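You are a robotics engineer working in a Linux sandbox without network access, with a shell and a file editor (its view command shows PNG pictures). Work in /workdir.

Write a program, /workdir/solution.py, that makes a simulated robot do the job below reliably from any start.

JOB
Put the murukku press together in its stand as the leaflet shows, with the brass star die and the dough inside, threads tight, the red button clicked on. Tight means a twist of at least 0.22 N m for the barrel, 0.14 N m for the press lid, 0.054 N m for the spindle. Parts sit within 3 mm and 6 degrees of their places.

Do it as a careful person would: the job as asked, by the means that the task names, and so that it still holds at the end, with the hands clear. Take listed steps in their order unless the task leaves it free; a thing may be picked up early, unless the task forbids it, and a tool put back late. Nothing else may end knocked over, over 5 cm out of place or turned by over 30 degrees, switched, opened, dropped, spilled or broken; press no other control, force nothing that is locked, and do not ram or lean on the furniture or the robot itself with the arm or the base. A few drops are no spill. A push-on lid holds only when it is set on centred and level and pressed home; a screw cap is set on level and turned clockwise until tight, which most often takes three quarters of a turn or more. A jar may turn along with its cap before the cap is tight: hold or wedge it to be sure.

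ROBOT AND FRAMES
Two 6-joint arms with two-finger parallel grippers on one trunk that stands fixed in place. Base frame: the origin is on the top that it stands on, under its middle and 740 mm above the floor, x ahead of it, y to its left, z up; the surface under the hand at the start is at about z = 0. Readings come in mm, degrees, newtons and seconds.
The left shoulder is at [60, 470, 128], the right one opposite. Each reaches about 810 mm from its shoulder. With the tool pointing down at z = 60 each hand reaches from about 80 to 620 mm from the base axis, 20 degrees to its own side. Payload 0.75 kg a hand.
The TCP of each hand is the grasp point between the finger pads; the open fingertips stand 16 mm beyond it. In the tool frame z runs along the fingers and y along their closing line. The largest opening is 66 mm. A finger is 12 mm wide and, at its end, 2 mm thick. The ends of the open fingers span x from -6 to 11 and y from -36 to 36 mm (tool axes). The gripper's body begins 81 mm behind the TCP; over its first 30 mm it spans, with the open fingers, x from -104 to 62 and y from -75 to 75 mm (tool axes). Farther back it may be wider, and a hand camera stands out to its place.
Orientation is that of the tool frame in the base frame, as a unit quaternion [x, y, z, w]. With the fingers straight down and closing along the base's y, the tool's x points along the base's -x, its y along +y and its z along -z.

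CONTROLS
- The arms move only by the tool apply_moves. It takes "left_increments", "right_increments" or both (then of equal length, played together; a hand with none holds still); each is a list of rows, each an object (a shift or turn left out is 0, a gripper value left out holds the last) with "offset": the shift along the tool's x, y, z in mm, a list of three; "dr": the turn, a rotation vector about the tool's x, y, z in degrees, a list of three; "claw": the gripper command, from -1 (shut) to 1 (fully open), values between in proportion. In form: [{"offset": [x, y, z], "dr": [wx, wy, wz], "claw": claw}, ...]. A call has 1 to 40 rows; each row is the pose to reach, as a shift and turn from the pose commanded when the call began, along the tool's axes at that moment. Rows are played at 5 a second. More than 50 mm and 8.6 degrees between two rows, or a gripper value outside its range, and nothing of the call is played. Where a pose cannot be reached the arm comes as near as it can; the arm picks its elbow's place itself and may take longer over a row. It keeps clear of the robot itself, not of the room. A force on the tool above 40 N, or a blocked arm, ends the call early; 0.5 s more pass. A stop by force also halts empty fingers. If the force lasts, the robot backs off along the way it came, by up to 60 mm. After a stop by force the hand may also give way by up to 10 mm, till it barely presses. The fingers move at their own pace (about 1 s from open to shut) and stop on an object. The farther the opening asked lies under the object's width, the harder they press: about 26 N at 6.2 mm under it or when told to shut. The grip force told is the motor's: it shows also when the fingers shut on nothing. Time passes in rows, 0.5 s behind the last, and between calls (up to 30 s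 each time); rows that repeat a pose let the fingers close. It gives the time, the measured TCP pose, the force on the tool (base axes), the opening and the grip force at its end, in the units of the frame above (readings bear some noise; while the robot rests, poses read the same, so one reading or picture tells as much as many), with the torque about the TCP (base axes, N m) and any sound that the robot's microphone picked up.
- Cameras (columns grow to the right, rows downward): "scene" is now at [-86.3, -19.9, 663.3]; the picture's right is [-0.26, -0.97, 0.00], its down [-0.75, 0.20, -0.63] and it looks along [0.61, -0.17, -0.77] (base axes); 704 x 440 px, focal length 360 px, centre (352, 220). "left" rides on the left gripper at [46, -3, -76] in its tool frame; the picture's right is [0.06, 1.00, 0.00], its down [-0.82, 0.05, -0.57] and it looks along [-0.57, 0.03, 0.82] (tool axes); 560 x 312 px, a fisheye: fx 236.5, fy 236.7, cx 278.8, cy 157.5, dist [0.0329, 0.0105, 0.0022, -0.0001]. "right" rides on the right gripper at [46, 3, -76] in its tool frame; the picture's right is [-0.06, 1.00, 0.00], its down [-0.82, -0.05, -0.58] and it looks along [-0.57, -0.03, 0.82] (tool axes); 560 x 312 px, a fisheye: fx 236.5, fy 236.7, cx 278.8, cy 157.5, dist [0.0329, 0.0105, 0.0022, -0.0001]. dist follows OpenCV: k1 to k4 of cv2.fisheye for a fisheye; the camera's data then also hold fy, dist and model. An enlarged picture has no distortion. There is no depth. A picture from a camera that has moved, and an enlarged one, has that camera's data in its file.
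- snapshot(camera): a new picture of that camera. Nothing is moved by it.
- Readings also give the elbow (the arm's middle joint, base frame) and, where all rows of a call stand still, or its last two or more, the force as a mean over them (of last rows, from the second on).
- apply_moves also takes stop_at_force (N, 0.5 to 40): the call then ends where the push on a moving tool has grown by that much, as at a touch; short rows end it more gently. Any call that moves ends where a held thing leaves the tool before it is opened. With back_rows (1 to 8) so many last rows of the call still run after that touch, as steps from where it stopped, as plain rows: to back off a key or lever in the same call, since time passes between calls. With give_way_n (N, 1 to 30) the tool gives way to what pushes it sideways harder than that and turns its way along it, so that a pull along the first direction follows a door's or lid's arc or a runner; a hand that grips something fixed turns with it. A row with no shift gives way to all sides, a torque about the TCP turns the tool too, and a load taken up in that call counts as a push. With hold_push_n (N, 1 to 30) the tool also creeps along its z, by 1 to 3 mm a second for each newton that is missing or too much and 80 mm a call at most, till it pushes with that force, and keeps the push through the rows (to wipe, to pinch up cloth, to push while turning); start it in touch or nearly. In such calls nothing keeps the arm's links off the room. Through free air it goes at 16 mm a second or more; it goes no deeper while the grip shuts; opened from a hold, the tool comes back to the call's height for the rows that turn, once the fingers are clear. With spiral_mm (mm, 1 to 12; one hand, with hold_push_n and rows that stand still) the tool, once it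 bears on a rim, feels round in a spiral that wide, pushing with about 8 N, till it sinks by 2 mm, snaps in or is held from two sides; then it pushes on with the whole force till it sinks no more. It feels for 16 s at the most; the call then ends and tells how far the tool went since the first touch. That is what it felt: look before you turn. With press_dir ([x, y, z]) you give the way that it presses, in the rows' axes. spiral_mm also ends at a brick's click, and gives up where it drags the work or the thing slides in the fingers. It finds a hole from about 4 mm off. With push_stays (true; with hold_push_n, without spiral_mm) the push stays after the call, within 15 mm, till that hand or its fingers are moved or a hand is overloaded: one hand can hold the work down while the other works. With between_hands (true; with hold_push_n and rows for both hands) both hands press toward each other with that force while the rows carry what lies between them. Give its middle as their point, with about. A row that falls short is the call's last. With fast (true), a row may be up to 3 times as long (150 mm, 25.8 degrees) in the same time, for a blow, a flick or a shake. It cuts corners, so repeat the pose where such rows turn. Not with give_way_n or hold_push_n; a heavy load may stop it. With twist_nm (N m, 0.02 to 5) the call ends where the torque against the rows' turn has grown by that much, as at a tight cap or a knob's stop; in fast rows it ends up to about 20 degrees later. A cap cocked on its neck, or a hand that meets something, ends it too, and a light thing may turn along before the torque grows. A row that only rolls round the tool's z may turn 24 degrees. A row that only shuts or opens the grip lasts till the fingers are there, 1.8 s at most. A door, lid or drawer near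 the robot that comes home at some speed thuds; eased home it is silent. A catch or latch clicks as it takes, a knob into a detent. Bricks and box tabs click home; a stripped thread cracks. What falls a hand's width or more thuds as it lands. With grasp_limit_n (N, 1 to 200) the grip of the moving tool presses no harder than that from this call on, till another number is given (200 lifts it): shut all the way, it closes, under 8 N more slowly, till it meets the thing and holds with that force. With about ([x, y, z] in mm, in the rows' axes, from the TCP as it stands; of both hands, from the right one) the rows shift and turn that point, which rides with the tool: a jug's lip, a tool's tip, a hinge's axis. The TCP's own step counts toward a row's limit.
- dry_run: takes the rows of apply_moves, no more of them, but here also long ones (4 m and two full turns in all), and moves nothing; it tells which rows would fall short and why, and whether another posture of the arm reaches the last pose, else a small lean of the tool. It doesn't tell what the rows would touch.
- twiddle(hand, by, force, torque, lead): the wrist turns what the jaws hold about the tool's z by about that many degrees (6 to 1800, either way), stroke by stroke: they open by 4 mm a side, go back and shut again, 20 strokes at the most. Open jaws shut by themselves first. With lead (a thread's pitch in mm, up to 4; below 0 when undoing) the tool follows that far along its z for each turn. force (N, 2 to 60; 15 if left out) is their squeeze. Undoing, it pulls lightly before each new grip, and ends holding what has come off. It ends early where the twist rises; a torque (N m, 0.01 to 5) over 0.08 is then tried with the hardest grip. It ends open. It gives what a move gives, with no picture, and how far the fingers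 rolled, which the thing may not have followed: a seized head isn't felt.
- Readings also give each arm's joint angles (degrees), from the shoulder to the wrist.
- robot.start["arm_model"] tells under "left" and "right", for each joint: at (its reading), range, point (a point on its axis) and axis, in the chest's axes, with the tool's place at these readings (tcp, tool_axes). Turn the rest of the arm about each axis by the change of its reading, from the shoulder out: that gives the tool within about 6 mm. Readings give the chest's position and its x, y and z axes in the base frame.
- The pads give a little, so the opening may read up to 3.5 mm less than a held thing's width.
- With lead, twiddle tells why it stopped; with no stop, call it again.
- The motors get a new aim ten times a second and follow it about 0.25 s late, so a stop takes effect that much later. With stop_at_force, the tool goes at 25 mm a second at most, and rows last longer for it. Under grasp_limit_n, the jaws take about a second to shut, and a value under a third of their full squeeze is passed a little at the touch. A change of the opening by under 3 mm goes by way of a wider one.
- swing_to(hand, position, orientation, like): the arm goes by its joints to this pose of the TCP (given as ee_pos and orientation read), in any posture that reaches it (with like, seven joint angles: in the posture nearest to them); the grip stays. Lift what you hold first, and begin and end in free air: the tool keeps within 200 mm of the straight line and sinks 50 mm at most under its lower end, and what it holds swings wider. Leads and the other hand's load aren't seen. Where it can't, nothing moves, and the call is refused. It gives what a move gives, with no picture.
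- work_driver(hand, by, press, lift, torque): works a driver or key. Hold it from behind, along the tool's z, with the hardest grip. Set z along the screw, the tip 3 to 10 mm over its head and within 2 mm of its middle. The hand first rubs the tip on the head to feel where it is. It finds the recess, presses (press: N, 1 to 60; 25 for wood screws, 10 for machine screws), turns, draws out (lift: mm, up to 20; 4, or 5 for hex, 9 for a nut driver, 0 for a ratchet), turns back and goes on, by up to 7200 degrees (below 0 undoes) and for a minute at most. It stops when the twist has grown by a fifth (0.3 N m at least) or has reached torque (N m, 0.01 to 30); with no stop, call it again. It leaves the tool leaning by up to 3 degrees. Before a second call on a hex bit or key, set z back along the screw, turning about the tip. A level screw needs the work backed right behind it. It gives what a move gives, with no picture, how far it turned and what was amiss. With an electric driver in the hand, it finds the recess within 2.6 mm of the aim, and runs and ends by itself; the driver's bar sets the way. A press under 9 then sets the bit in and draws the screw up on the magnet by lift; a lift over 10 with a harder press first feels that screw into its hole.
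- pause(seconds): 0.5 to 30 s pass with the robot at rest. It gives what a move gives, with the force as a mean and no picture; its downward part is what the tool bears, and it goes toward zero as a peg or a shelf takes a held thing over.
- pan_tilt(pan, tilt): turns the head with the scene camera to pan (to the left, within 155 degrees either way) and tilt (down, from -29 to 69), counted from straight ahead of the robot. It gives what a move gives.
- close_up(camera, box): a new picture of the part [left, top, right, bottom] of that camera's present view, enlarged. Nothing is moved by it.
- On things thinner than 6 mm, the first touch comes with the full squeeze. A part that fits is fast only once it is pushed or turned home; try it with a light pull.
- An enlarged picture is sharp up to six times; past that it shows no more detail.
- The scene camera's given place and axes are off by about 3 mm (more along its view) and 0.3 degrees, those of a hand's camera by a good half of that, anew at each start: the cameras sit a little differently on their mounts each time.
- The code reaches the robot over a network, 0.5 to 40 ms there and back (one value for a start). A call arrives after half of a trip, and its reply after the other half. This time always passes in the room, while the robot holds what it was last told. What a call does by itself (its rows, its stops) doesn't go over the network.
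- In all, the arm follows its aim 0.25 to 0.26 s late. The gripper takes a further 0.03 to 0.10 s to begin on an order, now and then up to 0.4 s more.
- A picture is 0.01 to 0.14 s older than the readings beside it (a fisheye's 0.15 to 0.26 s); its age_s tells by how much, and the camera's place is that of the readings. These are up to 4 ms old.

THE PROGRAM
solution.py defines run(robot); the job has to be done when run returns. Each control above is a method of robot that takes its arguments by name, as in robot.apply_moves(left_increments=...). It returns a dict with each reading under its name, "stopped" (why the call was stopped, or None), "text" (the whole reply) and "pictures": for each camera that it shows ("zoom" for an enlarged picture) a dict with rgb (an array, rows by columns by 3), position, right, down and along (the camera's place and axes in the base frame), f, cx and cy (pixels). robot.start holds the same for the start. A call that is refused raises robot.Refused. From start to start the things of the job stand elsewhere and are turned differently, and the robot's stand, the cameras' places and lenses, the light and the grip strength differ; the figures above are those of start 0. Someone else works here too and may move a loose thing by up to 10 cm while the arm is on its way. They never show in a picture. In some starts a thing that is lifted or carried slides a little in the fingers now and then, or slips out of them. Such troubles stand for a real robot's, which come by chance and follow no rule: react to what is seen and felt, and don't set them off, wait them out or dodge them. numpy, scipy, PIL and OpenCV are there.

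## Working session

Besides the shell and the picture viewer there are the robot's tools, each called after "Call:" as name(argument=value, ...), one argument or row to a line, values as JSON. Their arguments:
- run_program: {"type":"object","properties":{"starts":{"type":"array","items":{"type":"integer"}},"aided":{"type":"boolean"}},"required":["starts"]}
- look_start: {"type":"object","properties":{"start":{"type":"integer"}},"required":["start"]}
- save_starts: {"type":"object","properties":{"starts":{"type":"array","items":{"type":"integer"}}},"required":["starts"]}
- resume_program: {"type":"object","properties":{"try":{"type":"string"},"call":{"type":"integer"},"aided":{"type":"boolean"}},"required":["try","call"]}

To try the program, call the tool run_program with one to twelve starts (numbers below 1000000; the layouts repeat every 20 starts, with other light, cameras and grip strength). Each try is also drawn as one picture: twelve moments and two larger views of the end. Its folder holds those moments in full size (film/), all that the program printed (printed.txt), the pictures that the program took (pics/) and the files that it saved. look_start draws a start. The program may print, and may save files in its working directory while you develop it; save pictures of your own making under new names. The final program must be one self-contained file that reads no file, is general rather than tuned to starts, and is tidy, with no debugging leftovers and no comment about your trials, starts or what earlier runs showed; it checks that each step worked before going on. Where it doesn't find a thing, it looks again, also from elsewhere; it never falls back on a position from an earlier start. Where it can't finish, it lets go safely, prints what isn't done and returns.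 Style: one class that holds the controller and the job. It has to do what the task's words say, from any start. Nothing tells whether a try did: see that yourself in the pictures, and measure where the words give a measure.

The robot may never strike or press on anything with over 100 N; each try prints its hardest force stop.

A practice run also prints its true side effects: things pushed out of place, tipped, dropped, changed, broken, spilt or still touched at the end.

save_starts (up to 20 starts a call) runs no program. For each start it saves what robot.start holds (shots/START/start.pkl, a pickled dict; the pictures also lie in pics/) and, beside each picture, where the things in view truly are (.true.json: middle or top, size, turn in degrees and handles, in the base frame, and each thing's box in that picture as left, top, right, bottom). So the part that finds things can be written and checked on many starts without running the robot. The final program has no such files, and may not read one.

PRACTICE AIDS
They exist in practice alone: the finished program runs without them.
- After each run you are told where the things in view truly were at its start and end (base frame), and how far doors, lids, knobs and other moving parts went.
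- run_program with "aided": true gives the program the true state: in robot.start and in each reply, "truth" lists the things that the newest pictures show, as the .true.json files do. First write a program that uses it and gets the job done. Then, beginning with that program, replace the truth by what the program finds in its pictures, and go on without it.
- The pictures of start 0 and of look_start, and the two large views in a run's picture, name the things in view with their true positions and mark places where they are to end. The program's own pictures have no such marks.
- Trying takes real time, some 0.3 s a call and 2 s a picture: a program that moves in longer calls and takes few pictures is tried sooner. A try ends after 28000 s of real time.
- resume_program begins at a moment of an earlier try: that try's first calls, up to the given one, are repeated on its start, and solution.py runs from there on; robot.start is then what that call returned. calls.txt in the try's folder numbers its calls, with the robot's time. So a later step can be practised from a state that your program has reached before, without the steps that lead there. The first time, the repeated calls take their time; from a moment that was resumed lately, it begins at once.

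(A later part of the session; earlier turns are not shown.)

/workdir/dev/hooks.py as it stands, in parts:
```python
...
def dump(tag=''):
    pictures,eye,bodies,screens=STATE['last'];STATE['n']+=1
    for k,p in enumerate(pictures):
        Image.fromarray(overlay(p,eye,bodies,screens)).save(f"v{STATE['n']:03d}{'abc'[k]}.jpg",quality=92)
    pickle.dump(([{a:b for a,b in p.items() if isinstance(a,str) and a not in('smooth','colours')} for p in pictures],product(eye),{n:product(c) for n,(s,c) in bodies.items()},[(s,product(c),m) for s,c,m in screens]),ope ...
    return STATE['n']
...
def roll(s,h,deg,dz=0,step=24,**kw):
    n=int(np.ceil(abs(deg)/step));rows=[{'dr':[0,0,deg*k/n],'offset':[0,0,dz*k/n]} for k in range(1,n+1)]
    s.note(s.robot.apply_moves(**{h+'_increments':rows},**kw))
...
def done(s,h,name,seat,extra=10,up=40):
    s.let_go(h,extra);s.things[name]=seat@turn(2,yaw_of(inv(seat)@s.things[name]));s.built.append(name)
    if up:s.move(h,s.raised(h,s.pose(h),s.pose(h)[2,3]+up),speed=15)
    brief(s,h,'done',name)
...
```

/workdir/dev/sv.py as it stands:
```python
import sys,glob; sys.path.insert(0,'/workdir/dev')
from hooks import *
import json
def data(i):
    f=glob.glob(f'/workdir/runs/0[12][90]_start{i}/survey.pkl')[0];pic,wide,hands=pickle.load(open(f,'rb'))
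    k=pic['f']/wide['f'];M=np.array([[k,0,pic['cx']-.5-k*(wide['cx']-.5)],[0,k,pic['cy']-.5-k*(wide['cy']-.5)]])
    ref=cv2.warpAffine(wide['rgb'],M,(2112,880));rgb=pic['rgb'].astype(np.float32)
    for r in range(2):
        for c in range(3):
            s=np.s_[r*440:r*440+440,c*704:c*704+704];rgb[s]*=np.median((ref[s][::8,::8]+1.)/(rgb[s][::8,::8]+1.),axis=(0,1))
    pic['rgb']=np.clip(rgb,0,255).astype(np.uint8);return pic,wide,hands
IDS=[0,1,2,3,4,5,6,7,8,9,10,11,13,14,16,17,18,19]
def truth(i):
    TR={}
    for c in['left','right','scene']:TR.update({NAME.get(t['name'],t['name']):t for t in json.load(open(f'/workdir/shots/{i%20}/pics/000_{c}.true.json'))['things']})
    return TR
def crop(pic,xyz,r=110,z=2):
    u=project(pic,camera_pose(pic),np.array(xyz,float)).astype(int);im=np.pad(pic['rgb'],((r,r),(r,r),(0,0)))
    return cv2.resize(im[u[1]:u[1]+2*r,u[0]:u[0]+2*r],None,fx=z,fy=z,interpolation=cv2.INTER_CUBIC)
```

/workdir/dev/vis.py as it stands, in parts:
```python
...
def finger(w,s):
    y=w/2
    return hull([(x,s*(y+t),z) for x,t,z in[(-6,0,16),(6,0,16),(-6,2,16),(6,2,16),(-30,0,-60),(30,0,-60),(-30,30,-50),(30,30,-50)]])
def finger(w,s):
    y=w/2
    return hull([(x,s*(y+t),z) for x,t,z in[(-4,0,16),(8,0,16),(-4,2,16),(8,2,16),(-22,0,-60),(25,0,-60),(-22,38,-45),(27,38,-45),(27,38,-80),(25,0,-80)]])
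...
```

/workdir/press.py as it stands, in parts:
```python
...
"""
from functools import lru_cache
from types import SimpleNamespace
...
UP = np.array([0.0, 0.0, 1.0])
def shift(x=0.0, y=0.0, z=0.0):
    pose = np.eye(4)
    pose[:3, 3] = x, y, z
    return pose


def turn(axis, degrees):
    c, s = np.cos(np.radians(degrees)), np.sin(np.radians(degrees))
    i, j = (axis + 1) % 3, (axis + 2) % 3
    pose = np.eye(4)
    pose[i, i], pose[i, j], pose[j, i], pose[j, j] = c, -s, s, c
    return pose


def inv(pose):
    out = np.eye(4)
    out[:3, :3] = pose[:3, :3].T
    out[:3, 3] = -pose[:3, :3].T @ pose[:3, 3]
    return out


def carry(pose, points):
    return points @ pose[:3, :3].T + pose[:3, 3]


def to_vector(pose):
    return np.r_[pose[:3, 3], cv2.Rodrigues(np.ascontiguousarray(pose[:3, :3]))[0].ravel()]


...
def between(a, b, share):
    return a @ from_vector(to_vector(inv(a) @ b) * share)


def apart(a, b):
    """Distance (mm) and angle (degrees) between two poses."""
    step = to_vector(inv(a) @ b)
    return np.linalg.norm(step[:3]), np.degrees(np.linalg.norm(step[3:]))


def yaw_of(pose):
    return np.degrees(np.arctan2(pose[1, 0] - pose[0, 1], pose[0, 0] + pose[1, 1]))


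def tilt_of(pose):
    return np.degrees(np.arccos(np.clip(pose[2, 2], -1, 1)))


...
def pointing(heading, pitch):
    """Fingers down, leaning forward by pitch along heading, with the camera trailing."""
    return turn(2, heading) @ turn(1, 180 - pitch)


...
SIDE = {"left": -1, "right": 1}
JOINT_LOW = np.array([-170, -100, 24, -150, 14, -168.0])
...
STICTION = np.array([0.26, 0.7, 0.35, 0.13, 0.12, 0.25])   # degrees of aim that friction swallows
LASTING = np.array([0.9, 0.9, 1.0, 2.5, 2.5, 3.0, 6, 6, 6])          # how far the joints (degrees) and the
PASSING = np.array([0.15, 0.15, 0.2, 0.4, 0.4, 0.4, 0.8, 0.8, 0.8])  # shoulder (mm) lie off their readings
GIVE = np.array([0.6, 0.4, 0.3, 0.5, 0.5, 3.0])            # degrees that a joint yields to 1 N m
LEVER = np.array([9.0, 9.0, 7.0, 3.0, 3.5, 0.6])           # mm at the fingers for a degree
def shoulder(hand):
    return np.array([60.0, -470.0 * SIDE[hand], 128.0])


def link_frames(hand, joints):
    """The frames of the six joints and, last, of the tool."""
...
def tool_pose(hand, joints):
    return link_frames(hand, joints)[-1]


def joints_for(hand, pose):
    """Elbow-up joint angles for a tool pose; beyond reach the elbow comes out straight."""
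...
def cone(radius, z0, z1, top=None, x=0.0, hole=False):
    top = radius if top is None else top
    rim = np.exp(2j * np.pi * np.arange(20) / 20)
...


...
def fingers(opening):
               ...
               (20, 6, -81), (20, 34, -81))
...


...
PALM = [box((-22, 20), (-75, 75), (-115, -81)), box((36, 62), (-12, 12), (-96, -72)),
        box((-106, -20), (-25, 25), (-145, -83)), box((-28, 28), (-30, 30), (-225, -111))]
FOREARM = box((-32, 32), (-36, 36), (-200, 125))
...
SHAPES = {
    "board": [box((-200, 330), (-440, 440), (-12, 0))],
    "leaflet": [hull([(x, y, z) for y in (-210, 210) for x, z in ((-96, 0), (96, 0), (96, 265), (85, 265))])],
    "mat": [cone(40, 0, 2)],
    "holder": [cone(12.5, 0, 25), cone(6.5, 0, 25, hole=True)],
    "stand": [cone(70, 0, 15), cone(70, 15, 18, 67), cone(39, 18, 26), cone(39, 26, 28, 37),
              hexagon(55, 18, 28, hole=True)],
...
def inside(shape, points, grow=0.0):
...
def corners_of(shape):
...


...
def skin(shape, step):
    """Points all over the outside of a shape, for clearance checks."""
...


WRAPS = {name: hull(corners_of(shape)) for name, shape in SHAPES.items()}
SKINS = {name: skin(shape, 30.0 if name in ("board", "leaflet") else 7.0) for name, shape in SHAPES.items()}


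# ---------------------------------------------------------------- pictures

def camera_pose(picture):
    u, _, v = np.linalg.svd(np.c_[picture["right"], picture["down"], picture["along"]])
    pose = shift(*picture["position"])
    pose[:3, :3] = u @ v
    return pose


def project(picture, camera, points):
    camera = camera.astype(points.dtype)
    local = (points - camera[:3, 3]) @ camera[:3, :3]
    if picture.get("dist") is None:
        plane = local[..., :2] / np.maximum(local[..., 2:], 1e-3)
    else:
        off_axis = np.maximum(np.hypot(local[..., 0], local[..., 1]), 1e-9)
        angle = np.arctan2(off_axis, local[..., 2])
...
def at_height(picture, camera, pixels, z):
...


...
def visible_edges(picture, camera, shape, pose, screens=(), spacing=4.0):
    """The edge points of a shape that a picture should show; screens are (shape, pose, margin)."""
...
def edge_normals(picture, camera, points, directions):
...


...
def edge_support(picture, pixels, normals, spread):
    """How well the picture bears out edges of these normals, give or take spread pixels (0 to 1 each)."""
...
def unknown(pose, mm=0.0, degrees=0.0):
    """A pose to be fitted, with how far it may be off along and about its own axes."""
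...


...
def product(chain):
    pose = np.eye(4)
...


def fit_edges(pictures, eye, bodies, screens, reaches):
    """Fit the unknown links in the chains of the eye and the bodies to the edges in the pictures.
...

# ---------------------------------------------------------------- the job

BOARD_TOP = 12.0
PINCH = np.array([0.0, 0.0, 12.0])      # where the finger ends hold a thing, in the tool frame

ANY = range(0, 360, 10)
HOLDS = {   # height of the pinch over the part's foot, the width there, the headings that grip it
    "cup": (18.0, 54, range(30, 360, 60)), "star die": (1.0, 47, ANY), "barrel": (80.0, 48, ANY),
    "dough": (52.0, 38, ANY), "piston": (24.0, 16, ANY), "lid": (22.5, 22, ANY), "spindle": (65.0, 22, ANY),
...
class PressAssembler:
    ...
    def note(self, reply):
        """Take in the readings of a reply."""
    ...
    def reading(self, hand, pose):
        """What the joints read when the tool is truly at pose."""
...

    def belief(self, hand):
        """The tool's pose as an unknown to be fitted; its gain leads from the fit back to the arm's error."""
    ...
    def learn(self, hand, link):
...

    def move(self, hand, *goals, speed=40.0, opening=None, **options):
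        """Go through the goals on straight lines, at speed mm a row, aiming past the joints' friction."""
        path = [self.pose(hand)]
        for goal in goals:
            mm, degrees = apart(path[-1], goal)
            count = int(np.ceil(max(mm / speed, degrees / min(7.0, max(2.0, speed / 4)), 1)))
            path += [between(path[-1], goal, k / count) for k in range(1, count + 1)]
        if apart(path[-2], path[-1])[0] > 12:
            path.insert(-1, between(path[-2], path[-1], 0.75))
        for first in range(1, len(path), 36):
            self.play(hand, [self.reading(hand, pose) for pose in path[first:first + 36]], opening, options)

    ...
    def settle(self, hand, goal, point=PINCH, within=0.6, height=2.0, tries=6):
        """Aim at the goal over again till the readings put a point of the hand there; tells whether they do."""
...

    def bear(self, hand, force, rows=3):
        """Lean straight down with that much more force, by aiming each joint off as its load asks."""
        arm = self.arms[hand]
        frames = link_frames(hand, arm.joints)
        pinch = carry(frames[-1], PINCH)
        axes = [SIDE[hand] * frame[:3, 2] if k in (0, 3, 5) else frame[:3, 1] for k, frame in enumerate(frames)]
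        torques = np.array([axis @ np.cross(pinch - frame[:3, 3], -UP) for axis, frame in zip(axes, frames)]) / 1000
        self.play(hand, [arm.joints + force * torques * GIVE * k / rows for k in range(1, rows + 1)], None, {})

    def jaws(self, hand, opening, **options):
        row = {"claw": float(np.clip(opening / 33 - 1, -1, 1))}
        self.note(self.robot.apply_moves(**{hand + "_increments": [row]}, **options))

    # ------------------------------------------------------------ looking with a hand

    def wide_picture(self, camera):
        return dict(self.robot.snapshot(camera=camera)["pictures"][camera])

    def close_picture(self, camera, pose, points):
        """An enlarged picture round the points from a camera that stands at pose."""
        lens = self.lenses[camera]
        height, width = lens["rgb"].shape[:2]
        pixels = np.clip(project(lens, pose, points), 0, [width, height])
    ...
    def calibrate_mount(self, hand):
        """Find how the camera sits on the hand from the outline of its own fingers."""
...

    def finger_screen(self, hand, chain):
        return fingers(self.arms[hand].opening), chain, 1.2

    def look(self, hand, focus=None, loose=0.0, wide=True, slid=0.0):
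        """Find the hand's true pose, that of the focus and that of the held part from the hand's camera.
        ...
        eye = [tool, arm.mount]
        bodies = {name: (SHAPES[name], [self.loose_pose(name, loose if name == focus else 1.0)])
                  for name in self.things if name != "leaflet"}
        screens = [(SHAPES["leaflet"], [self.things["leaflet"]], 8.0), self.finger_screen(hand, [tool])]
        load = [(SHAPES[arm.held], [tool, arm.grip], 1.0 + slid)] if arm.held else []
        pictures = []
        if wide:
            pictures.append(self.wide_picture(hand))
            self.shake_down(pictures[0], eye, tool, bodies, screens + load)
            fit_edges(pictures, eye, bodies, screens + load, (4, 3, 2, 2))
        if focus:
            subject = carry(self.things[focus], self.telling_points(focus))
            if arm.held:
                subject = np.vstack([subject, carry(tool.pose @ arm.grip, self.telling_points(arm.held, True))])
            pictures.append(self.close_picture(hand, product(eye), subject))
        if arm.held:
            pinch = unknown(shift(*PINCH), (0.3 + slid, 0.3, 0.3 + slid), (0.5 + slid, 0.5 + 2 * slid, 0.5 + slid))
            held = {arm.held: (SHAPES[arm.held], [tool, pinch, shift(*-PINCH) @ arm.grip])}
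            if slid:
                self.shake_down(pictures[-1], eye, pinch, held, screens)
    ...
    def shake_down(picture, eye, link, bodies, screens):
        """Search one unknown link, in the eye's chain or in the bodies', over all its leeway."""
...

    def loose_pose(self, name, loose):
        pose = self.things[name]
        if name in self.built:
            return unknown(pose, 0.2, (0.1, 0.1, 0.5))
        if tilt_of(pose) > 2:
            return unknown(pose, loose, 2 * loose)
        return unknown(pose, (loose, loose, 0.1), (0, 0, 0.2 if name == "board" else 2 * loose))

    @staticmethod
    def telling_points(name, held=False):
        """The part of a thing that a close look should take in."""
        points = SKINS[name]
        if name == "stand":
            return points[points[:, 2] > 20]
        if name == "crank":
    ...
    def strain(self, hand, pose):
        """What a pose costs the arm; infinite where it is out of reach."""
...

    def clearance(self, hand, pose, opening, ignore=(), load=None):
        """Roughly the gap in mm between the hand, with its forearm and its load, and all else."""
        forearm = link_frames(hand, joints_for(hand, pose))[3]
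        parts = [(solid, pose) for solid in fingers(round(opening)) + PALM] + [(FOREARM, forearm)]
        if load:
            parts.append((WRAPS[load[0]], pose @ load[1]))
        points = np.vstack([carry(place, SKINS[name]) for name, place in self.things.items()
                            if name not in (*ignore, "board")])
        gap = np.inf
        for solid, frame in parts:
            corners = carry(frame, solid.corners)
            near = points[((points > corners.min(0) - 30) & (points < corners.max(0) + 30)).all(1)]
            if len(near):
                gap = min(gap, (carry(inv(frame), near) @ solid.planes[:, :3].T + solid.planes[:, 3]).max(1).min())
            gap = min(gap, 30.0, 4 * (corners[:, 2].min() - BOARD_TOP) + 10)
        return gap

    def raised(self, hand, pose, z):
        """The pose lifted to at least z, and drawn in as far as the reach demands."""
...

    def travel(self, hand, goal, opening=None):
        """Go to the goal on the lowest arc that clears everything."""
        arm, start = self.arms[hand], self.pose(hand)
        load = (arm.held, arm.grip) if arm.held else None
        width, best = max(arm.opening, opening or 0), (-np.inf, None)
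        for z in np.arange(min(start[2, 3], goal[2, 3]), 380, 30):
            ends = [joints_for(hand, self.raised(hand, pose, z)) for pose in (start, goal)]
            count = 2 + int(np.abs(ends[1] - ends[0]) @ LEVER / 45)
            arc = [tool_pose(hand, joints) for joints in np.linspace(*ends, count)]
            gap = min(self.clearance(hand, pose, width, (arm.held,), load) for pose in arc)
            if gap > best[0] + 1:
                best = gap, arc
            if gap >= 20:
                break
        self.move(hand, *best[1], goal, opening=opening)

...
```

```bash
cd /workdir && cp press.py dev/press_v1.py && python3 - <<'E'
s=open('press.py').read()
new='''
def ramp(values, low, high):
    return np.clip((values - low) / (high - low), 0, 1)


def tint(picture, colour):
    """How much each pixel has that colour (0 to 1), judged against the pale ground."""
    if "tints" not in picture:
        logs = np.log(cv2.GaussianBlur(picture["rgb"], (0, 0), 1).astype(np.float32) + 6)
        some = logs[::6, ::6].reshape(-1, 3)
        red, green, blue = (logs - np.median(some[some[:, 1] > np.median(some[:, 1])], axis=0)).transpose(2, 0, 1)
        warm, rich = red - green, green - blue
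        yellow = ramp(rich - warm, 0.08, 0.2) * ramp(warm, -0.2, -0.12)
        glare = ramp(picture["rgb"][..., 0].astype(np.float32), 235, 250)
        grey = ramp(np.abs(warm) + np.abs(rich), 0.3, 0.2)
        picture["tints"] = {
            "brass": yellow * np.maximum(0.3 + 0.7 * ramp(rich, 0.4, 0.6), glare),
            "pale": yellow * ramp(rich, 0.65, 0.45),
            "wood": ramp(warm, 0.15, 0.24) * ramp(rich, 0.08, 0.16) * ramp(rich - warm, 0.3, 0.15),
            "red": ramp(warm - rich, 0.25, 0.45),
            "black": grey * ramp(green, -0.55, -0.75),
            "steel": grey * ramp(cv2.morphologyEx(green, cv2.MORPH_GRADIENT, np.ones((9, 9))), 0.15, 0.35)}
    return picture["tints"][colour]


def outline_of(picture, camera, corners):
    return cv2.convexHull(project(picture, camera, corners).astype(np.float32))[:, 0]


def sample(image, pixels):
    at = np.round(pixels).astype(int)
    return image[np.clip(at[..., 1], 0, image.shape[0] - 1), np.clip(at[..., 0], 0, image.shape[1] - 1)]


def slide_over(picture, camera, name, pose, moves, free):
    """How well a part's edges and colour are met (about 0 to 1) when its image is moved by each of the moves.

    Only the free pixels count.
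    """
    points, directions = visible_edges(picture, camera, SHAPES[name], pose, spacing=7.0)
    if len(points) < 8:
        return np.zeros(len(moves))
    pixels, normals = edge_normals(picture, camera, points, directions)
    core = carry(pose, CORES[name])
    inner = project(picture, camera, core)
    rim = outline_of(picture, camera, carry(pose, corners_of(painted(name))))
    rim = np.vstack([rim, (rim + np.roll(rim, 1, 0)) / 2]) - inner.mean(0)
    margin = 3 * picture["f"] / np.linalg.norm(core[0] - camera[:3, 3])
    halo = inner.mean(0) + rim * (1 + margin / np.linalg.norm(rim, axis=1, keepdims=True))

    def mean(values, places, otherwise):
        weight = sample(free, places + moves[:, None]) * 0.8 + 0.2
        return ((values - otherwise) * (weight > 0.5)).sum(1) / weight.sum(1) + otherwise

    colour = tint(picture, COLOURS[name])
    edges = mean(edge_support(picture, pixels + moves[:, None], normals, 3), pixels, 0.0)
    fill = mean(sample(colour, inner + moves[:, None]), inner, 0.0)
    spill = mean(sample(colour, halo + moves[:, None]), halo, 0.0)
    return edges * fill * (1 - 0.7 * spill) / 0.6

'''
s=s.replace("\n\n# ---------------------------------------------------------------- the job\n",'\n'+new+"\n# ---------------------------------------------------------------- the job\n")
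s=s.replace('''    "mat": [cone(40, 0, 2)],
''','''    "mat": [cone(40, 0, 2)],
    "pedestal": [cone(12, 0, 12)],
''')
s=s.replace('''SKINS = {name: skin(shape, 30.0 if name in ("board", "leaflet") else 7.0) for name, shape in SHAPES.items()}
''','''SKINS = {name: skin(shape, 30.0 if name in ("board", "leaflet") else 7.0) for name, shape in SHAPES.items()}
COLOURS = {"stand": "black", "barrel": "brass", "lid": "brass", "cup": "brass", "piston": "brass", "star die": "brass",
           "dough": "pale", "spindle": "steel", "crank": "wood", "button": "red"}


def painted(name):
    """The solids of a part that bear its colour."""
    return SHAPES[name][2:6] if name == "crank" else SHAPES[name]


def core(shape):
    """Points scattered through the inside of a shape."""
    corners = corners_of(shape)
    points = np.random.default_rng(0).uniform(corners.min(0), corners.max(0), (2000, 3))
    return points[inside(shape, points)][:80]


CORES = {name: core(painted(name)) for name in COLOURS}
''')
s=s.replace('''BOARD_TOP = 12.0
''','''BOARD_TOP = 12.0
FITTINGS = {"leaflet": (233, 200, 0), "mat": (-100, -150, 0), "holder": (20, -250, 0), "pedestal": (30, 250, 0),
            "ribbon die": (30, 170, 12), "sev die": (30, 330, 12)}
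TOPPLED = {"cup": (18, 90, 180), "star die": (20,), "barrel": (90,), "dough": (90,), "piston": (20, 40, 120),
           "lid": (22, 155, 180), "spindle": (84,), "crank": (88, -88), "button": (90, 180)}
''')
s=s.replace('''    # ------------------------------------------------------------ looking with a hand
''','''    # ------------------------------------------------------------ finding the parts

    def overview(self):
        """One sharp picture of the whole work place, pieced together from enlarged ones."""
        self.note(self.robot.pan_tilt(pan=0, tilt=57))
        wide = self.wide_picture("scene")
        height, width = wide["rgb"].shape[:2]
        whole = dict(wide, rgb=np.zeros((2 * height, 3 * width, 3), np.uint8), f=1150.0, cx=1.5 * width, cy=height)
        for left, top in np.ndindex(3, 2) * np.array([width, height]):
            pass
        return whole

    def ground(self, points):
        """The height of what lies fixed under each point."""
        heights = np.zeros(len(points))
        for name in ("board", "mat", "pedestal", "stand"):
            if name in self.things:
                local = carry(inv(self.things[name]), points) * [1, 1, 0]
                for solid in SHAPES[name]:
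                    low, high = solid.corners[:, 2].min(), solid.corners[:, 2].max()
                    over = inside([SimpleNamespace(**{**vars(solid), "hole": False})], local + (low + high) / 2 * UP)
                    heights[over] = self.things[name][2, 3] + (low if solid.hole else high)
        return heights if "board" in self.things else heights + BOARD_TOP

    def resting(self, picture, camera, name, attitude, pixel):
        """The pose of a part that rests in that attitude with the middle of its colour seen at the pixel."""
        middle, body = carry(attitude, CORES[name].mean(0)), carry(attitude, np.vstack([SKINS[name], CORES[name]]))
        z = middle[2] - body[:, 2].min() + BOARD_TOP
        for _ in range(3):
            foot = at_height(picture, camera, pixel, z) - middle
            z += (self.ground(body + foot) - (body + foot)[:, 2]).max()
        return shift(*at_height(picture, camera, pixel, z) - middle) @ attitude

    def free_pixels(self, picture, camera):
        """Where a picture is not taken up by things that are already known."""
        free = np.ones(picture["rgb"].shape[:2], np.uint8)
        for name, pose in self.things.items():
            for solid in SHAPES[name] if name not in ("board", "mat", "pedestal", "stand") else ():
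                corners = carry(pose, solid.corners)
                if not solid.hole and (carry(inv(camera), corners)[:, 2] > 20).all():
                    outline = np.clip(outline_of(picture, camera, corners), -1e4, 1e4).astype(np.int32)
                    cv2.fillConvexPoly(free, outline, 0)
        return cv2.erode(free, np.ones((5, 5), np.uint8))

    def spot(self, picture, camera, name, tilts):
        """The likeliest pose of a part in a picture, tipped by one of the tilts, and its merit."""
        free = self.free_pixels(picture, camera)
        patches = cv2.morphologyEx((tint(picture, COLOURS[name]) * free > 0.5).astype(np.uint8), cv2.MORPH_OPEN, np.ones((3, 3)))
        count, labels, boxes, centres = cv2.connectedComponentsWithStats(patches)
        size = np.ptp(CORES[name], axis=0).max()
        found = []
        for (left, top, width, height, area), centre in zip(boxes[1:], centres[1:]):
            place = at_height(picture, camera, centre, BOARD_TOP)
            scale = picture["f"] / np.linalg.norm(place - camera[:3, 3])
            if area < 0.06 * (size * scale) ** 2 or max(width, height) > 250 * scale or not 0 < place[0] < 750:
                continue
            step = max(3, int(size * scale / 20))
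            moves = np.mgrid[left - 2 * step:left + width + 2 * step:step, top - 2 * step:top + height + 2 * step:step]
            moves = moves.reshape(2, -1).T - centre
            for tilt in tilts:
                spins = range(0, 60, 10 if tilt == 0 else 20) if name in ("cup", "stand") else [0]
                for yaw in range(0, 360, 10 if name == "crank" else 20) if tilt % 180 or name == "crank" else [0]:
                    for spin in spins:
                        attitude = turn(2, yaw) @ turn(0, tilt) @ turn(2, spin)
                        merit = slide_over(picture, camera, name, self.resting(picture, camera, name, attitude, centre), moves, free)
                        found.append((merit.max(), attitude, centre + moves[merit.argmax()]))
        found.sort(key=lambda one: -one[0])
        best = 0.0, None
        for _, attitude, pixel in found[:4]:
            pose = self.resting(picture, camera, name, attitude, pixel)
            middle = CORES[name].mean(0)
            link = unknown(pose @ shift(*middle), 3.0, 8.0) if tilt_of(pose) > 1 else unknown(pose @ shift(*middle), (4, 4, 0.1), (0, 0, 8))
            screens = [(SHAPES[other], [place], 1.0) for other, place in self.things.items() if other != "board"]
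            met, _ = fit_edges([picture], [camera], {name: (SHAPES[name], [link, shift(*-middle)])}, screens, (4, 3, 2, 2, 1.5, 1))[name]
            pose = link.pose @ shift(*-middle)
            merit = met * slide_over(picture, camera, name, pose, np.zeros((1, 2)), free)[0]
            if merit > best[0]:
                best = merit, pose
        return best

    # ------------------------------------------------------------ looking with a hand
''')
open('press.py','w').write(s)
E
cat > dev/t_spot.py <<'E'
from sv import *
class Off(PressAssembler):
    def __init__(s):s.things={};s.built=['stand']
def err(n,P,T):
    c=carry(P,(corners_of(SHAPES[n]).min(0)+corners_of(SHAPES[n]).max(0))/2);return np.linalg.norm(c-T[n]['centre'])
if __name__=='__main__':
  for i in IDS:
    t0=time.process_time();s=Off();p=data(i)[0];cam=camera_pose(p);T=truth(i)
    m,S=s.spot(p,cam,'stand',[0]);out=f'{i} stand {m:.2f} e{err("stand",S,T):.0f}'
    B=shift(*S[:3,3]);s.things={'board':B,'stand':S,**{n:B@shift(*o) for n,o in FITTINGS.items()}};s.things['spindle']=s.things['holder']
    for n in COLOURS:
        if n in('stand','spindle'):continue
        m,P=s.spot(p,cam,n,[0]);out+=f' |{n[:4]} {m:.2f} '+(f'e{err(n,P,T):.0f}' if P is not None and n in T else '-')
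    print(out,f'{time.process_time()-t0:.1f}s')
E
cd dev && python3 t_spot.py 2>&1 | tail -30; cat log.txt 2>/dev/null | head -30
```

```text
0 stand 0.49 e7 |barr 0.86 e5 |lid 1.22 e7 |cup 0.94 e5 |pist 0.56 e4 |star 0.33 e28 |doug 1.06 e12 |cran 0.17 e22 |butt 1.29 e5 6.1s
1 stand 0.87 e2 |barr 0.98 e3 |lid 1.33 e2 |cup 0.58 e5 |pist 1.17 e2 |star 0.92 e3 |doug 1.12 e3 |cran 0.98 e3 |butt 1.24 e4 5.7s
2 stand 0.82 e4 |barr 0.95 e5 |lid 0.98 e3 |cup 0.56 e2 |pist 0.38 e7 |star 0.88 e4 |doug 1.06 e8 |cran 0.63 e7 |butt 1.06 e4 6.4s
3 stand 0.81 e5 |barr 0.93 e6 |lid 1.15 e6 |cup 0.94 e5 |pist 0.51 e4 |star 1.03 e6 |doug 1.05 e10 |cran 0.82 e5 |butt 1.20 e7 5.9s
4 stand 0.96 e6 |barr 0.97 e4 |lid 1.10 e9 |cup 0.91 e5 |pist 1.00 e6 |star 0.93 e6 |doug 0.97 e5 |cran 0.95 e7 |butt 0.00 - 5.7s
5 stand 0.95 e4 |barr 1.03 e5 |lid 1.26 e5 |cup 0.62 e4 |pist 1.06 e4 |star 0.92 e5 |doug 0.94 e5 |cran 0.95 e5 |butt 1.32 e4 5.8s
6 stand 0.65 e1 |barr 0.93 e2 |lid 1.06 e0 |cup 0.94 e4 |pist 0.99 e1 |star 0.94 e4 |doug 1.06 e5 |cran 0.70 e2 |butt 1.30 e1 5.8s
7 stand 0.88 e5 |barr 0.84 e5 |lid 1.09 e3 |cup 0.53 e3 |pist 0.92 e3 |star 0.52 e611 |doug 0.96 e4 |cran 0.84 e3 |butt 0.77 e2 6.0s
8 stand 0.82 e7 |barr 0.95 e6 |lid 1.03 e10 |cup 1.01 e5 |pist 1.13 e9 |star 0.66 e6 |doug 1.15 e8 |cran 0.97 e10 |butt 1.33 e7 6.2s
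9 stand 0.89 e4 |barr 0.96 e8 |lid 1.20 e3 |cup 0.97 e5 |pist 1.18 e3 |star 1.08 e6 |doug 1.04 e4 |cran 0.91 e3 |butt 1.42 e4 5.6s
10 stand 0.95 e3 |barr 0.96 e3 |lid 1.16 e3 |cup 0.88 e2 |pist 1.06 e3 |star 0.95 e4 |doug 1.00 e3 |cran 0.89 e5 |butt 1.19 e3 6.5s
11 stand 0.81 e4 |barr 0.16 e50 |lid 0.87 e4 |cup 0.90 e2 |pist 1.05 e8 |star 1.02 e3 |doug 1.05 e4 |cran 0.76 e5 |butt 1.26 e4 5.9s
13 stand 0.89 e1 |barr 0.83 e1 |lid 0.93 e1 |cup 0.89 e2 |pist 0.42 e7 |star 0.84 e2 |doug 0.99 e3 |cran 0.80 e2 |butt 1.10 e2 6.2s
14 stand 0.83 e3 |barr 0.90 e3 |lid 1.19 e3 |cup 0.95 e3 |pist 0.41 e8 |star 1.00 e3 |doug 1.02 e4 |cran 0.65 e3 |butt 1.16 e4 5.7s
16 stand 0.84 e8 |barr 0.82 e7 |lid 0.65 e7 |cup 0.91 e9 |pist 1.13 e10 |star 1.05 e10 |doug 0.88 e9 |cran 0.88 e9 |butt 1.18 e9 6.6s
17 stand 0.75 e6 |barr 0.85 e7 |lid 1.17 e4 |cup 0.80 e5 |pist 0.99 e4 |star 0.99 e10 |doug 1.12 e5 |cran 0.70 e4 |butt 1.06 e5 6.5s
18 stand 0.89 e3 |barr 0.79 e4 |lid 0.39 e7 |cup 0.97 e4 |pist 1.03 e5 |star 0.94 e4 |doug 1.00 e5 |cran 0.69 e3 |butt 1.25 e3 6.3s
19 stand 0.91 e5 |barr 0.85 e5 |lid 1.26 e5 |cup 0.70 e5 |pist 1.17 e6 |star 1.00 e6 |doug 1.08 e6 |cran 0.88 e4 |butt 1.36 e5 6.1s
```

```bash
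cd /workdir && cut -c1-200 runs/018_start16/log.txt | tail -32; grep -n -i "heard" -r runs/01[5-8]*/replies.txt | cut -c1-150 | head; grep -h -o "stopped in row[^.]*\." runs/01*/replies.txt | sed 's/row [0-9]*/row N/' | sort | uniq -c | sort -rn | head -8; sed -n 1,22p runs/018_start16/replies.txt | cut -c1-140
```

```text
PLAN crank 0.23 right [ 39.   3. 107.   0.  61.  -1.] pitch 10
took c18 t30 F[-1.3, -0.8, -4.7] Mz0.01 w2.0 [354.0 -271.2 41.6] tilt 0.9,1.0 yaw -89 crank:T[361.0, -302.0] z[12.0, 59.0] y-80 t0
runs/018_start17/replies.txt:1205:heard: snap
1 apply_moves {'left_increments': 36} time: 7.8
left_ee_pos: [313.4, 467.2, 239.0]
left_orientation: [0.0, 0.996, -0.015, 0.086]
left_wrist_force: [4.2, -0.4, 3.6]
left_torque: [0.01, 0.07, 0.1]
left_gripper_width: 65.8
left_grip_force: 0.1
left_joint angles: [-0.9, -26.4, 0.0, 114.1, 2.0, 82.7, -0.9]
left_elbow: [-20.7, 471.5, 423.7]
right_ee_pos: [290.2, -201.9, 282.6]
right_orientation: [-0.003, 1.0, -0.005, -0.005]
right_wrist_force: [2.2, 1.7, 1.8]
right_torque: [-0.01, 0.06, 0.02]
right_gripper_width: 65.8
right_grip_force: 0.1
right_joint angles: [49.3, 0.4, 0.0, 79.1, 0.1, 101.5, 48.9]
right_elbow: [99.6, -424.1, 427.5]
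left joints allow a turn about the tool's z of: [170.0, -170.0]
chest position: [-0.0, -0.0, 128.1]
chest axes: [[1.0, 0.0, 0.0], [0.0, 1.0, 0.0], [0.0, 0.0, 1.0]]
head pan, tilt: [2.2, 65.8]
2 apply_moves {'left_increments': 3} time: 8.9
```

```bash
cd /workdir && cut -c1-190 runs/018_start17/log.txt | tail -28; grep -h -i "stopped\|left the\|slip" runs/01*/replies.txt | sed 's/row [0-9]*/row N/; s/^[0-9]* apply_moves {[^}]*}//' | cut -c1-260 | sort | uniq -c | sort -rn | head -8; tail -3 runs/018_start16/printed.txt; grep -n "gripper_width" runs/018_start16/replies.txt | grep right | tail -5; tail -3 runs/018_start16/looks.txt
```

```text
to80 c54 t52 F[-1.1, -1.6, 15.2] Mz0.03 w19.1 [417.0 -168.0 101.0] tilt 4.4,5.8 yaw 20 crank:T[454.0, -152.0] z[89.0, 144.0] y19 t5 spindle:T[418.0, -168.0] z[11.0, 107.0] y-89 t5
to74 c57 t55 F[-6.3, -3.7, 16.4] Mz-0.04 w19.1 [415.5 -169.6 99.1] tilt 4.3,5.8 yaw 20 crank:T[454.0, -152.0] z[89.0, 144.0] y19 t5 spindle:T[418.0, -168.0] z[11.0, 107.0] y-89 t6
bear c60 t57 F[-4.8, -3.1, 19.2] Mz-0.08 w19.1 [414.8 -170.3 99.6] tilt 5.0,6.5 yaw 20 crank:T[454.0, -152.0] z[89.0, 144.0] y19 t5 spindle:T[418.0, -168.0] z[11.0, 107.0] y-89 t6
bear c63 t59 F[-6.3, -5.4, 23.1] Mz-0.09 w19.1 [414.4 -170.6 99.8] tilt 5.5,6.8 yaw 20 crank:T[455.0, -152.0] z[88.0, 144.0] y19 t6 spindle:T[418.0, -168.0] z[11.0, 107.0] y-89 t6
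done c67 t63 F[-0.5, -0.8, -4.7] Mz0.08 w26.8 [418.6 -168.5 133.2] tilt -16.8,-17.9 yaw 50 crank:T[454.0, -152.0] z[70.0, 143.0] y23 t19
PLAN button 0.63 right [40. 16. 88.  0. 66. -0.] pitch 10
took c81 t77 F[0.6, 0.0, -4.4] Mz0.07 w16.4 [303.1 -297.5 44.1] tilt 0.0,0.1 yaw 104 button:T[304.0, -297.0] z[45.0, 61.0] y104 t1
aligned [0.1 0.3 1.1]
over c97 t92 F[8.4, 6.8, 0.3] Mz0.0 w16.4 [416.0 -168.6 109.6] tilt -0.7,-0.1 yaw 110 button:T[419.0, -169.0] z[110.0, 127.0] y110 t1
on c100 t94 F[-2.0, -0.6, 4.6] Mz-0.09 w16.4 [415.6 -169.0 103.8] tilt -0.3,-0.2 yaw 110 button:T[419.0, -170.0] z[104.0, 120.0] y110 t1 spindle:T[417.0, -170.0] z[11.0, 107.0] y-94 t4
[-0.2  0.3  0.1  0.  -0.  -0.1] [0.01, -0.08, -0.09]
bear c103 t98 F[-0.9, 0.3, 7.0] Mz-0.09 w16.4 [415.9 -170.3 101.0] tilt -0.0,0.1 yaw 110 button:T[419.0, -171.0] z[102.0, 118.0] y110 t0
[ 0.1  0.3  0.6  0.1 -0.2  0.2] [0.03, 0.11, -0.07]
bear c106 t100 F[0.9, 3.0, 7.6] Mz-0.07 w16.4 [413.7 -171.2 95.1] tilt 0.6,0.4 yaw 110 button:T[417.0, -171.0] z[96.0, 112.0] y110 t1
[-0.   0.  -0.1  0.   0.1 -0. ] [0.14, 0.07, -0.09]
bear c109 t102 F[-0.6, 0.0, 11.7] Mz-0.09 w16.4 [413.5 -171.4 95.1] tilt 0.8,0.5 yaw 110 button:T[417.0, -172.0] z[96.0, 112.0] y110 t1
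[-0.  -0.   0.   0.2  0.1 -0.1] [0.24, -0.08, -0.09]
bear c112 t104 F[-2.4, -0.2, 11.9] Mz-0.09 w16.4 [413.1 -171.4 95.0] tilt 0.9,0.4 yaw 110 button:T[416.0, -171.0] z[96.0, 112.0] y110 t1
[ 0.   0.1 -0.1 -0.  -0.1 -0. ] [0.08, 0.1, -0.03]
bear c115 t107 F[0.2, 0.3, 17.8] Mz-0.03 w16.4 [413.9 -170.8 95.0] tilt 0.8,0.4 yaw 110 button:T[417.0, -171.0] z[96.0, 112.0] y110 t1
[-0.  -0.   0.1  0.1 -0.1 -0.1] [0.15, -0.04, -0.11]
bear c118 t109 F[1.1, 0.9, 18.5] Mz-0.11 w16.4 [413.7 -170.5 95.0] tilt 0.9,0.2 yaw 110 button:T[417.0, -171.0] z[96.0, 112.0] y110 t1
[ 0.   0.   0.  -0.2 -0.1  0.1] [0.1, 0.16, -0.02]
bear c121 t111 F[0.1, 0.7, 21.5] Mz-0.02 w16.4 [414.1 -170.7 95.0] tilt 0.7,0.3 yaw 110 button:T[417.0, -171.0] z[96.0, 112.0] y110 t2
[-0.   0.  -0.1  0.   0.1 -0. ] [0.23, 0.07, -0.12]
bear c124 t114 F[-2.5, -1.4, 22.5] Mz-0.12 w16.4 [414.0 -170.9 95.0] tilt 0.8,0.3 yaw 110 button:T[417.0, -171.0] z[96.0, 112.0] y110 t2
eased c127 t116 F[-1.1, 0.2, -6.4] Mz-0.07 w16.4 [416.4 -168.6 110.1] tilt 1.3,1.1 yaw 110 button:T[419.0, -170.0] z[110.0, 127.0] y110 t2
done c130 t118 F[-1.5, -0.7, -5.0] Mz-0.1 w24.5 [415.6 -170.2 156.5] tilt -9.0,-6.6 yaw 40 button:T[420.0, -168.0] z[96.0, 113.0] y109 t4
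      7 stopped in row N (left hand): the torque grew by the amount asked; the commanded pose is now the measured one
      4 stopped: the jaws are shut, and hold nothing
      3 stopped in row N (left hand): the held thing left the tool; the commanded pose is now the measured one
      2 stopped: the force on the tool changed by as much as was asked; the commanded pose is now the measured one
      2 stopped in row N (left hand): it sank and bears again, or is held from two sides; the commanded pose is now the measured one
      1 stopped in row N (right hand): the held thing left the tool; the commanded pose is now the measured one
      1 stopped in row N (right hand): the force on the tool passed its limit at 55 N (the readings are from after the stop); the commanded pose is now the measured one
  File "/workdir/press.py", line 618, in play
    raise Trouble(f"the {hand} arm was stopped: {reply['stopped']}")
press.Trouble: the right arm was stopped: stopped in row 2 (right hand): the held thing left the tool; the commanded pose is now the measured one
98:right_gripper_width: 44.2
119:right_gripper_width: 43.4
142:right_gripper_width: 18.9
163:right_gripper_width: 2.0
184:right_gripper_width: 0.2
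  look#3 r crank dH [-3.1 -2.  -6.5] 0.6d crank:0.84/613 rest 0.84 [358.4 -267.0 11.9] tilt 0.0,0.0 yaw -89 T[360.0, -300.0] z[12.0, 59.0] y-89 t0
  look#4 r crank dH [-0.3 -2.7  3. ] 0.9d crank:0.95/448 rest 0.00 [358.4 -267.0 11.9] tilt 0.0,0.0 yaw -89 T[360.0, -300.0] z[12.0, 59.0] y-89 t0
  look#5 r crank dH [-0.8  0.6 -2.7] 0.4d crank:0.92/436 rest 0.00 [358.4 -267.0 11.9] tilt 0.0,0.0 yaw -89 T[360.0, -300.0] z[12.0, 59.0] y-89 t0
```

```bash
cd /workdir && python3 - <<'E'
import re,glob,numpy as np
acc={}
for f in glob.glob('runs/01[5-8]*/looks.txt'):
    for l in open(f):
        held='held' in l;foc=re.search(r'look#\d+ [lr] (.*?) dH',l).group(1)
        for n,m,c in re.findall(r'((?:star )?\w+):([\d.]+)/(\d+)',l):
            acc.setdefault((('focus-h' if held else 'focus') if n==foc else 'held',n),[]).append((float(m),int(c)))
for k in sorted(acc):
    a=np.array(acc[k]);print(k,len(a),np.percentile(a[:,0],[0,10,50,100]).round(2),'count',np.percentile(a[:,1],[0,50]))
E
```

```text
('focus', 'barrel') 29 [0.25 0.8  0.98 0.99] count [720. 772.]
('focus', 'button') 5 [0.92 0.94 1.   1.  ] count [246. 260.]
('focus', 'crank') 10 [0.52 0.81 0.98 1.  ] count [429.  437.5]
('focus', 'cup') 12 [0.93 0.95 0.99 1.  ] count [1892. 2084.]
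('focus', 'dough') 16 [0.08 0.33 0.78 0.97] count [ 91. 417.]
('focus', 'lid') 48 [0.53 0.69 0.96 0.99] count [678.  782.5]
('focus', 'piston') 22 [0.11 0.94 0.98 1.  ] count [561.  667.5]
('focus', 'spindle') 30 [0.64 0.73 0.94 0.99] count [495. 543.]
('focus', 'star die') 9 [1. 1. 1. 1.] count [356. 357.]
('focus-h', 'barrel') 25 [0.12 0.22 0.93 0.99] count [103. 334.]
('focus-h', 'cup') 14 [0.79 0.85 0.92 1.  ] count [378.  603.5]
('focus-h', 'lid') 18 [0.94 0.94 0.98 1.  ] count [ 46. 209.]
('focus-h', 'spindle') 15 [0.5  0.72 0.92 0.99] count [164. 337.]
('focus-h', 'stand') 10 [0.59 0.79 0.94 0.97] count [545. 567.]
('held', 'barrel') 7 [0.9  0.91 0.96 0.99] count [554. 571.]
('held', 'button') 5 [0.98 0.99 1.   1.  ] count [156. 167.]
('held', 'crank') 10 [0.86 0.93 0.99 1.  ] count [219. 246.]
('held', 'cup') 10 [0.95 0.98 1.   1.  ] count [1552.  1683.5]
('held', 'dough') 8 [0.14 0.15 0.66 0.98] count [244.  283.5]
('held', 'lid') 10 [0.97 0.97 0.98 0.98] count [518. 599.]
('held', 'piston') 7 [0.89 0.93 0.96 0.99] count [461. 561.]
('held', 'spindle') 18 [0.96 0.97 0.99 1.  ] count [341. 367.]
('held', 'star die') 7 [0.96 0.97 1.   1.  ] count [294. 298.]
```

```bash
cd /workdir && python3 - <<'E'
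s=open('press.py').read()
head=s[:s.index("# ---------------------------------------------------------------- the job")]
old=s[len(head):]
def grab(name,nxt):
    a=old.index("    def "+name+"(");b=old.index(nxt,a+10);return old[a:b]
job='''# ---------------------------------------------------------------- the job

BOARD_TOP = 12.0
PINCH = np.array([3.0, 0.0, 12.0])      # where the finger ends hold a thing, in the tool frame
ANY, SIXTHS = range(0, 360, 10), range(0, 360, 60)
FITTINGS = {"leaflet": (233, 200, 0), "mat": (-100, -150, 0), "holder": (20, -250, 0), "pedestal": (30, 250, 0),
            "ribbon die": (30, 170, 12), "sev die": (30, 330, 12)}      # on the board, from the stand


def hold(height, width, sides=ANY, x=0.0):
    """Where a part is pinched, how wide it is there and from which headings."""
    return SimpleNamespace(site=shift(x, 0, height), width=width, sides=sides)


def step(onto, rest, hover, down, sunk, grasp, toppled, turns=ANY, steepest=50, righting=None, squeeze=200):
    """How a part goes in. rest is where its foot comes to lie over the stand's foot; from there it is aimed at the
    height hover, lowered toward down and taken as entered below sunk. toppled lists the tilts it may be found at.
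    """
    return SimpleNamespace(**locals())


def thread(height, depth, opening, pitch, travel, stop, tight):
    """Where the fingers turn a part, and the torques read when it has run home and when it is surely tight."""
    return SimpleNamespace(**locals())


STEPS = {
    "cup": step("stand", 18, 14, 4, 6.5, hold(18, 54, range(30, 360, 60)), (18, 90, 180), SIXTHS, 40),
    "star die": step("cup", 31, 17, None, None, hold(1, 47), (20,), steepest=30),
    "barrel": step("cup", 40, 6, -1, 2.5, hold(80, 48), (90,), righting=hold(62, 48)),
    "dough": step("barrel", 34, 100, 55, 70, hold(52, 38), (90,), righting=hold(38, 38), squeeze=12),
    "piston": step("barrel", 94, 39, 15, 25, hold(24, 16), (20, 40, 120), steepest=40),
    "lid": step("barrel", 125, 7, -1, 2.5, hold(22.5, 22), (22, 155, 180)),
    "spindle": step("lid", 147, 3, -2, 2.5, hold(65, 22), (84,), steepest=60),
    "crank": step("spindle", 203, 26, 16, 19.5, hold(7, 22, (0, 180)), (88, -88), SIXTHS, righting=hold(29, 23, x=64)),
    "button": step("spindle", 215, 14, 4, 7.5, hold(10, 18), (90, 180)),
}
THREADS = {"barrel": thread(75, 5, 64, 1.5, 6, 0.12, 0.48), "lid": thread(4, 8, 66, 2.0, 6, 0.10, 0.36),
           "spindle": thread(61, -8, 36, 4.0, 16, 0.05, 0.22)}


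class Trouble(Exception):
    """A step did not go as planned."""


class PressAssembler:
    """Drives the robot and does the job."""

    def __init__(self, robot):
        self.robot = robot
        self.things = {}
        self.built = ["stand"]
        self.turned = dict.fromkeys(THREADS, 0.0)
        self.arms = {hand: SimpleNamespace(error=np.zeros(18), doubt=np.diag(np.r_[LASTING, PASSING] ** 2), joints=None,
                                           slack=np.zeros(6), mount=None, held=None, grip=None, width=0.0, parked=False)
                     for hand in SIDE}
        self.lenses = robot.start["pictures"]
        self.note(robot.start)
        for hand, arm in self.arms.items():
            arm.mount = inv(self.pose(hand)) @ camera_pose(self.lenses[hand])

    # ------------------------------------------------------------ moving

'''+grab("note","    def move(")+'''    def move(self, hand, *goals, speed=40.0, opening=None, touch=False):
        """Go through the goals on straight lines, at speed mm a row; touch tells that the hand may be held up."""
        path = [self.pose(hand)]
        for goal in goals:
            mm, degrees = apart(path[-1], goal)
            count = int(np.ceil(max(mm / speed, degrees / min(7.0, max(2.0, speed / 4)), 1)))
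            path += [between(path[-1], goal, k / count) for k in range(1, count + 1)]
        if apart(path[-2], path[-1])[0] > 12:
            path.insert(-1, between(path[-2], path[-1], 0.75))
        self.play(hand, [self.reading(hand, pose) for pose in path[1:]], opening, touch)

    def play(self, hand, steps, opening=None, touch=False):
        """Go through joint readings, aiming past the joints' friction. The arm's slack is how far its aim leads."""
        arm = self.arms[hand]
        before, last, slack = arm.joints, arm.joints, np.clip(arm.slack, -STICTION - 0.25, STICTION + 0.25)
        aim = last_aim = tool_pose(hand, before + arm.slack)
        rows = []
        for joints in steps:
            moving = np.abs(joints - last) * LEVER > 0.2
            slack = np.where(moving, np.sign(joints - last) * STICTION, slack)
            last = np.where(moving, joints, last)
            goal = tool_pose(hand, joints + slack)
            mm, degrees = apart(last_aim, goal)
            count = int(np.ceil(max(mm / 49, degrees / 8.4, 1)))
            for k in range(1, count + 1):
                change = to_vector(inv(aim) @ between(last_aim, goal, k / count))
                rows.append({"offset": change[:3].tolist(), "dr": np.degrees(change[3:]).tolist()})
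            last_aim = goal
        if len(rows) > 40:
            self.play(hand, steps[:len(steps) // 2], opening, touch)
            return self.play(hand, steps[len(steps) // 2:], opening, touch)
        if opening is not None:
            rows[0]["claw"] = float(np.clip(opening / 33 - 1, -1, 1))
        stopped = self.send(hand, rows)
        if stopped:
            raise Trouble(f"the {hand} arm was {stopped}")
        lag = steps[-1] + slack - arm.joints
        arm.slack = lag if touch else np.clip(lag, -STICTION, STICTION)
        if np.abs(steps[-1] - before).max() < 5:
            arm.slack += 0.5 * np.clip(lag - arm.slack, -0.5, 0.5)

    def send(self, hand, rows, **options):
        """Play rows as they are; returns why they were stopped, if they were."""
        arm = self.arms[hand]
        stopped = self.note(self.robot.apply_moves(**{hand + "_increments": rows}, **options))["stopped"]
        arm.parked = False
        if stopped:
            arm.slack = np.zeros(6)
        return stopped

'''+grab("settle","    def bear(")+'''    def bear(self, hand, force):
        """Lean straight down with that force, by aiming each joint off as its load asks; 0 eases off."""
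        arm = self.arms[hand]
        frames = link_frames(hand, arm.joints)
        pinch = carry(frames[-1], PINCH)
        axes = [SIDE[hand] * frame[:3, 2] if k in (0, 3, 5) else frame[:3, 1] for k, frame in enumerate(frames)]
        torques = np.array([axis @ np.cross(pinch - frame[:3, 3], -UP) for axis, frame in zip(axes, frames)]) / 1000
        self.play(hand, [arm.joints + force * torques * GIVE] * 3, touch=True)

    def roll(self, hand, degrees, stride=24.0, **options):
        """Turn the last joint alone, clockwise; returns why it was stopped, if it was."""
        count = max(int(np.ceil(abs(degrees) / stride)), 1)
        return self.send(hand, [{"dr": [0, 0, degrees * k / count]} for k in range(1, count + 1)], **options)

    def rolled(self, hand):
        return SIDE[hand] * self.arms[hand].joints[5]

    def jaws(self, hand, opening, **options):
        slack = self.arms[hand].slack
        self.send(hand, [{"claw": float(np.clip(opening / 33 - 1, -1, 1))}], **options)
        self.arms[hand].slack = slack

    # ------------------------------------------------------------ finding the parts

    def overview(self):
        """One sharp picture of the whole work place, pieced together from enlarged ones."""
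        self.note(self.robot.pan_tilt(pan=0, tilt=57))
        wide = self.wide_picture("scene")
        height, width = wide["rgb"].shape[:2]
        whole = dict(wide, rgb=np.zeros((2 * height, 3 * width, 3), np.uint8), f=1150.0, cx=1.5 * width, cy=height)
        for row, column in np.ndindex(2, 3):
            tile = dict(f=whole["f"], cx=whole["cx"] - column * width, cy=whole["cy"] - row * height)
            corners = np.array([[0, 0], [width, height]]) - [tile["cx"], tile["cy"]]
            frame = corners * wide["f"] / tile["f"] + [wide["cx"], wide["cy"]] + [[-1], [2]]
            zoom = self.robot.close_up(camera="scene", box=[int(v) for v in frame.ravel()])["pictures"]["zoom"]
            sharp, blurred = (resampled(picture, tile, (width, height)) for picture in (zoom, wide))
            gain = np.median((blurred[::8, ::8] + 1.0) / (sharp[::8, ::8] + 1.0), axis=(0, 1))
            whole["rgb"][row * height:(row + 1) * height, column * width:(column + 1) * width] = np.minimum(sharp * gain, 255)
        return whole

    def survey(self):
        """Find the board, with all that is fixed on it, and the loose parts from the head's camera."""
        for hand in SIDE:
            self.park(hand)
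        picture = self.overview()
        self.find_parts(picture, self.find_board(picture))

    def find_board(self, picture):
        """Fit the board and the stand, when they are not yet known, and the camera's true pose, which is returned."""
        camera, known = unknown(camera_pose(picture), (3, 3, 5), 0.3), "board" in self.things
        if known:
            board, stand = (unknown(self.things[name]) for name in ("board", "stand"))
        else:
            merit, pose = self.spot(picture, camera.pose, "stand", [0])
            if merit < 0.25:
                raise Trouble("the stand is not in sight")
            board, stand = unknown(shift(*pose[:3, 3]), (8, 8, 0), (0, 0, 8)), unknown(pose, (6, 6, 0), (0, 0, 5))
            self.shake_down(picture, [camera], board, {"board": (SHAPES["board"], [board])}, [])
        bodies = {name: (SHAPES[name], [board, shift(*offset)]) for name, offset in FITTINGS.items()}
        bodies.update(board=(SHAPES["board"], [board]), stand=(SHAPES["stand"], [stand]))
        screens = [(*bodies["leaflet"], 8.0)]
        marks = {name: body for name, body in bodies.items() if name != "leaflet"}
        if fit_edges([picture], [camera], marks, screens, (10, 8, 6, 4, 3, 2, 1.5, 1.5))["board"][0] < 0.5:
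            raise Trouble("the board is not in sight")
        if not known:
            self.things = {name: product(chain) for name, (_, chain) in bodies.items()}
        return camera.pose

    def find_parts(self, picture, camera, names=None):
        """Look for loose parts, the plainest first; one that is out of sight keeps its last known pose."""
        missing = list(names or (name for name in STEPS if name not in self.built))
        before = {name: self.things.pop(name) for name in missing if name in self.things}
        for toppled, least in ((False, 0.7), (True, 0.3)):
            found = {}
            while missing:
                for name in missing:
                    if name not in found:
                        found[name] = self.spot(picture, camera, name, (0, *STEPS[name].toppled) if toppled else (0,))
                best = max(missing, key=lambda name: found[name][0])
                if found[best][0] < least:
                    break
                self.things[best] = found[best][1]
                missing.remove(best)
                found = {name: (merit, pose) for name, (merit, pose) in found.items()
                         if pose is None or apart(pose, self.things[best])[0] > 150}
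        self.things.update({name: before[name] for name in missing if name in before})

    def search(self, name):
        """Look for a part from the head, then from each hand; last it may have fallen into its place."""
        self.survey()
        for hand, (y, heading) in itertools.product(SIDE, ((250, 45), (400, 0), (120, 90))):
            if name not in self.things:
                self.clear_for(hand)
                self.travel(hand, shift(300, -y * SIDE[hand], 200) @ pointing(heading * SIDE[hand], 0))
                self.look(hand)
                self.find_parts(self.seen, self.pose(hand) @ self.arms[hand].mount, [name])
        if name not in self.things:
            self.things[name] = self.rest(name)

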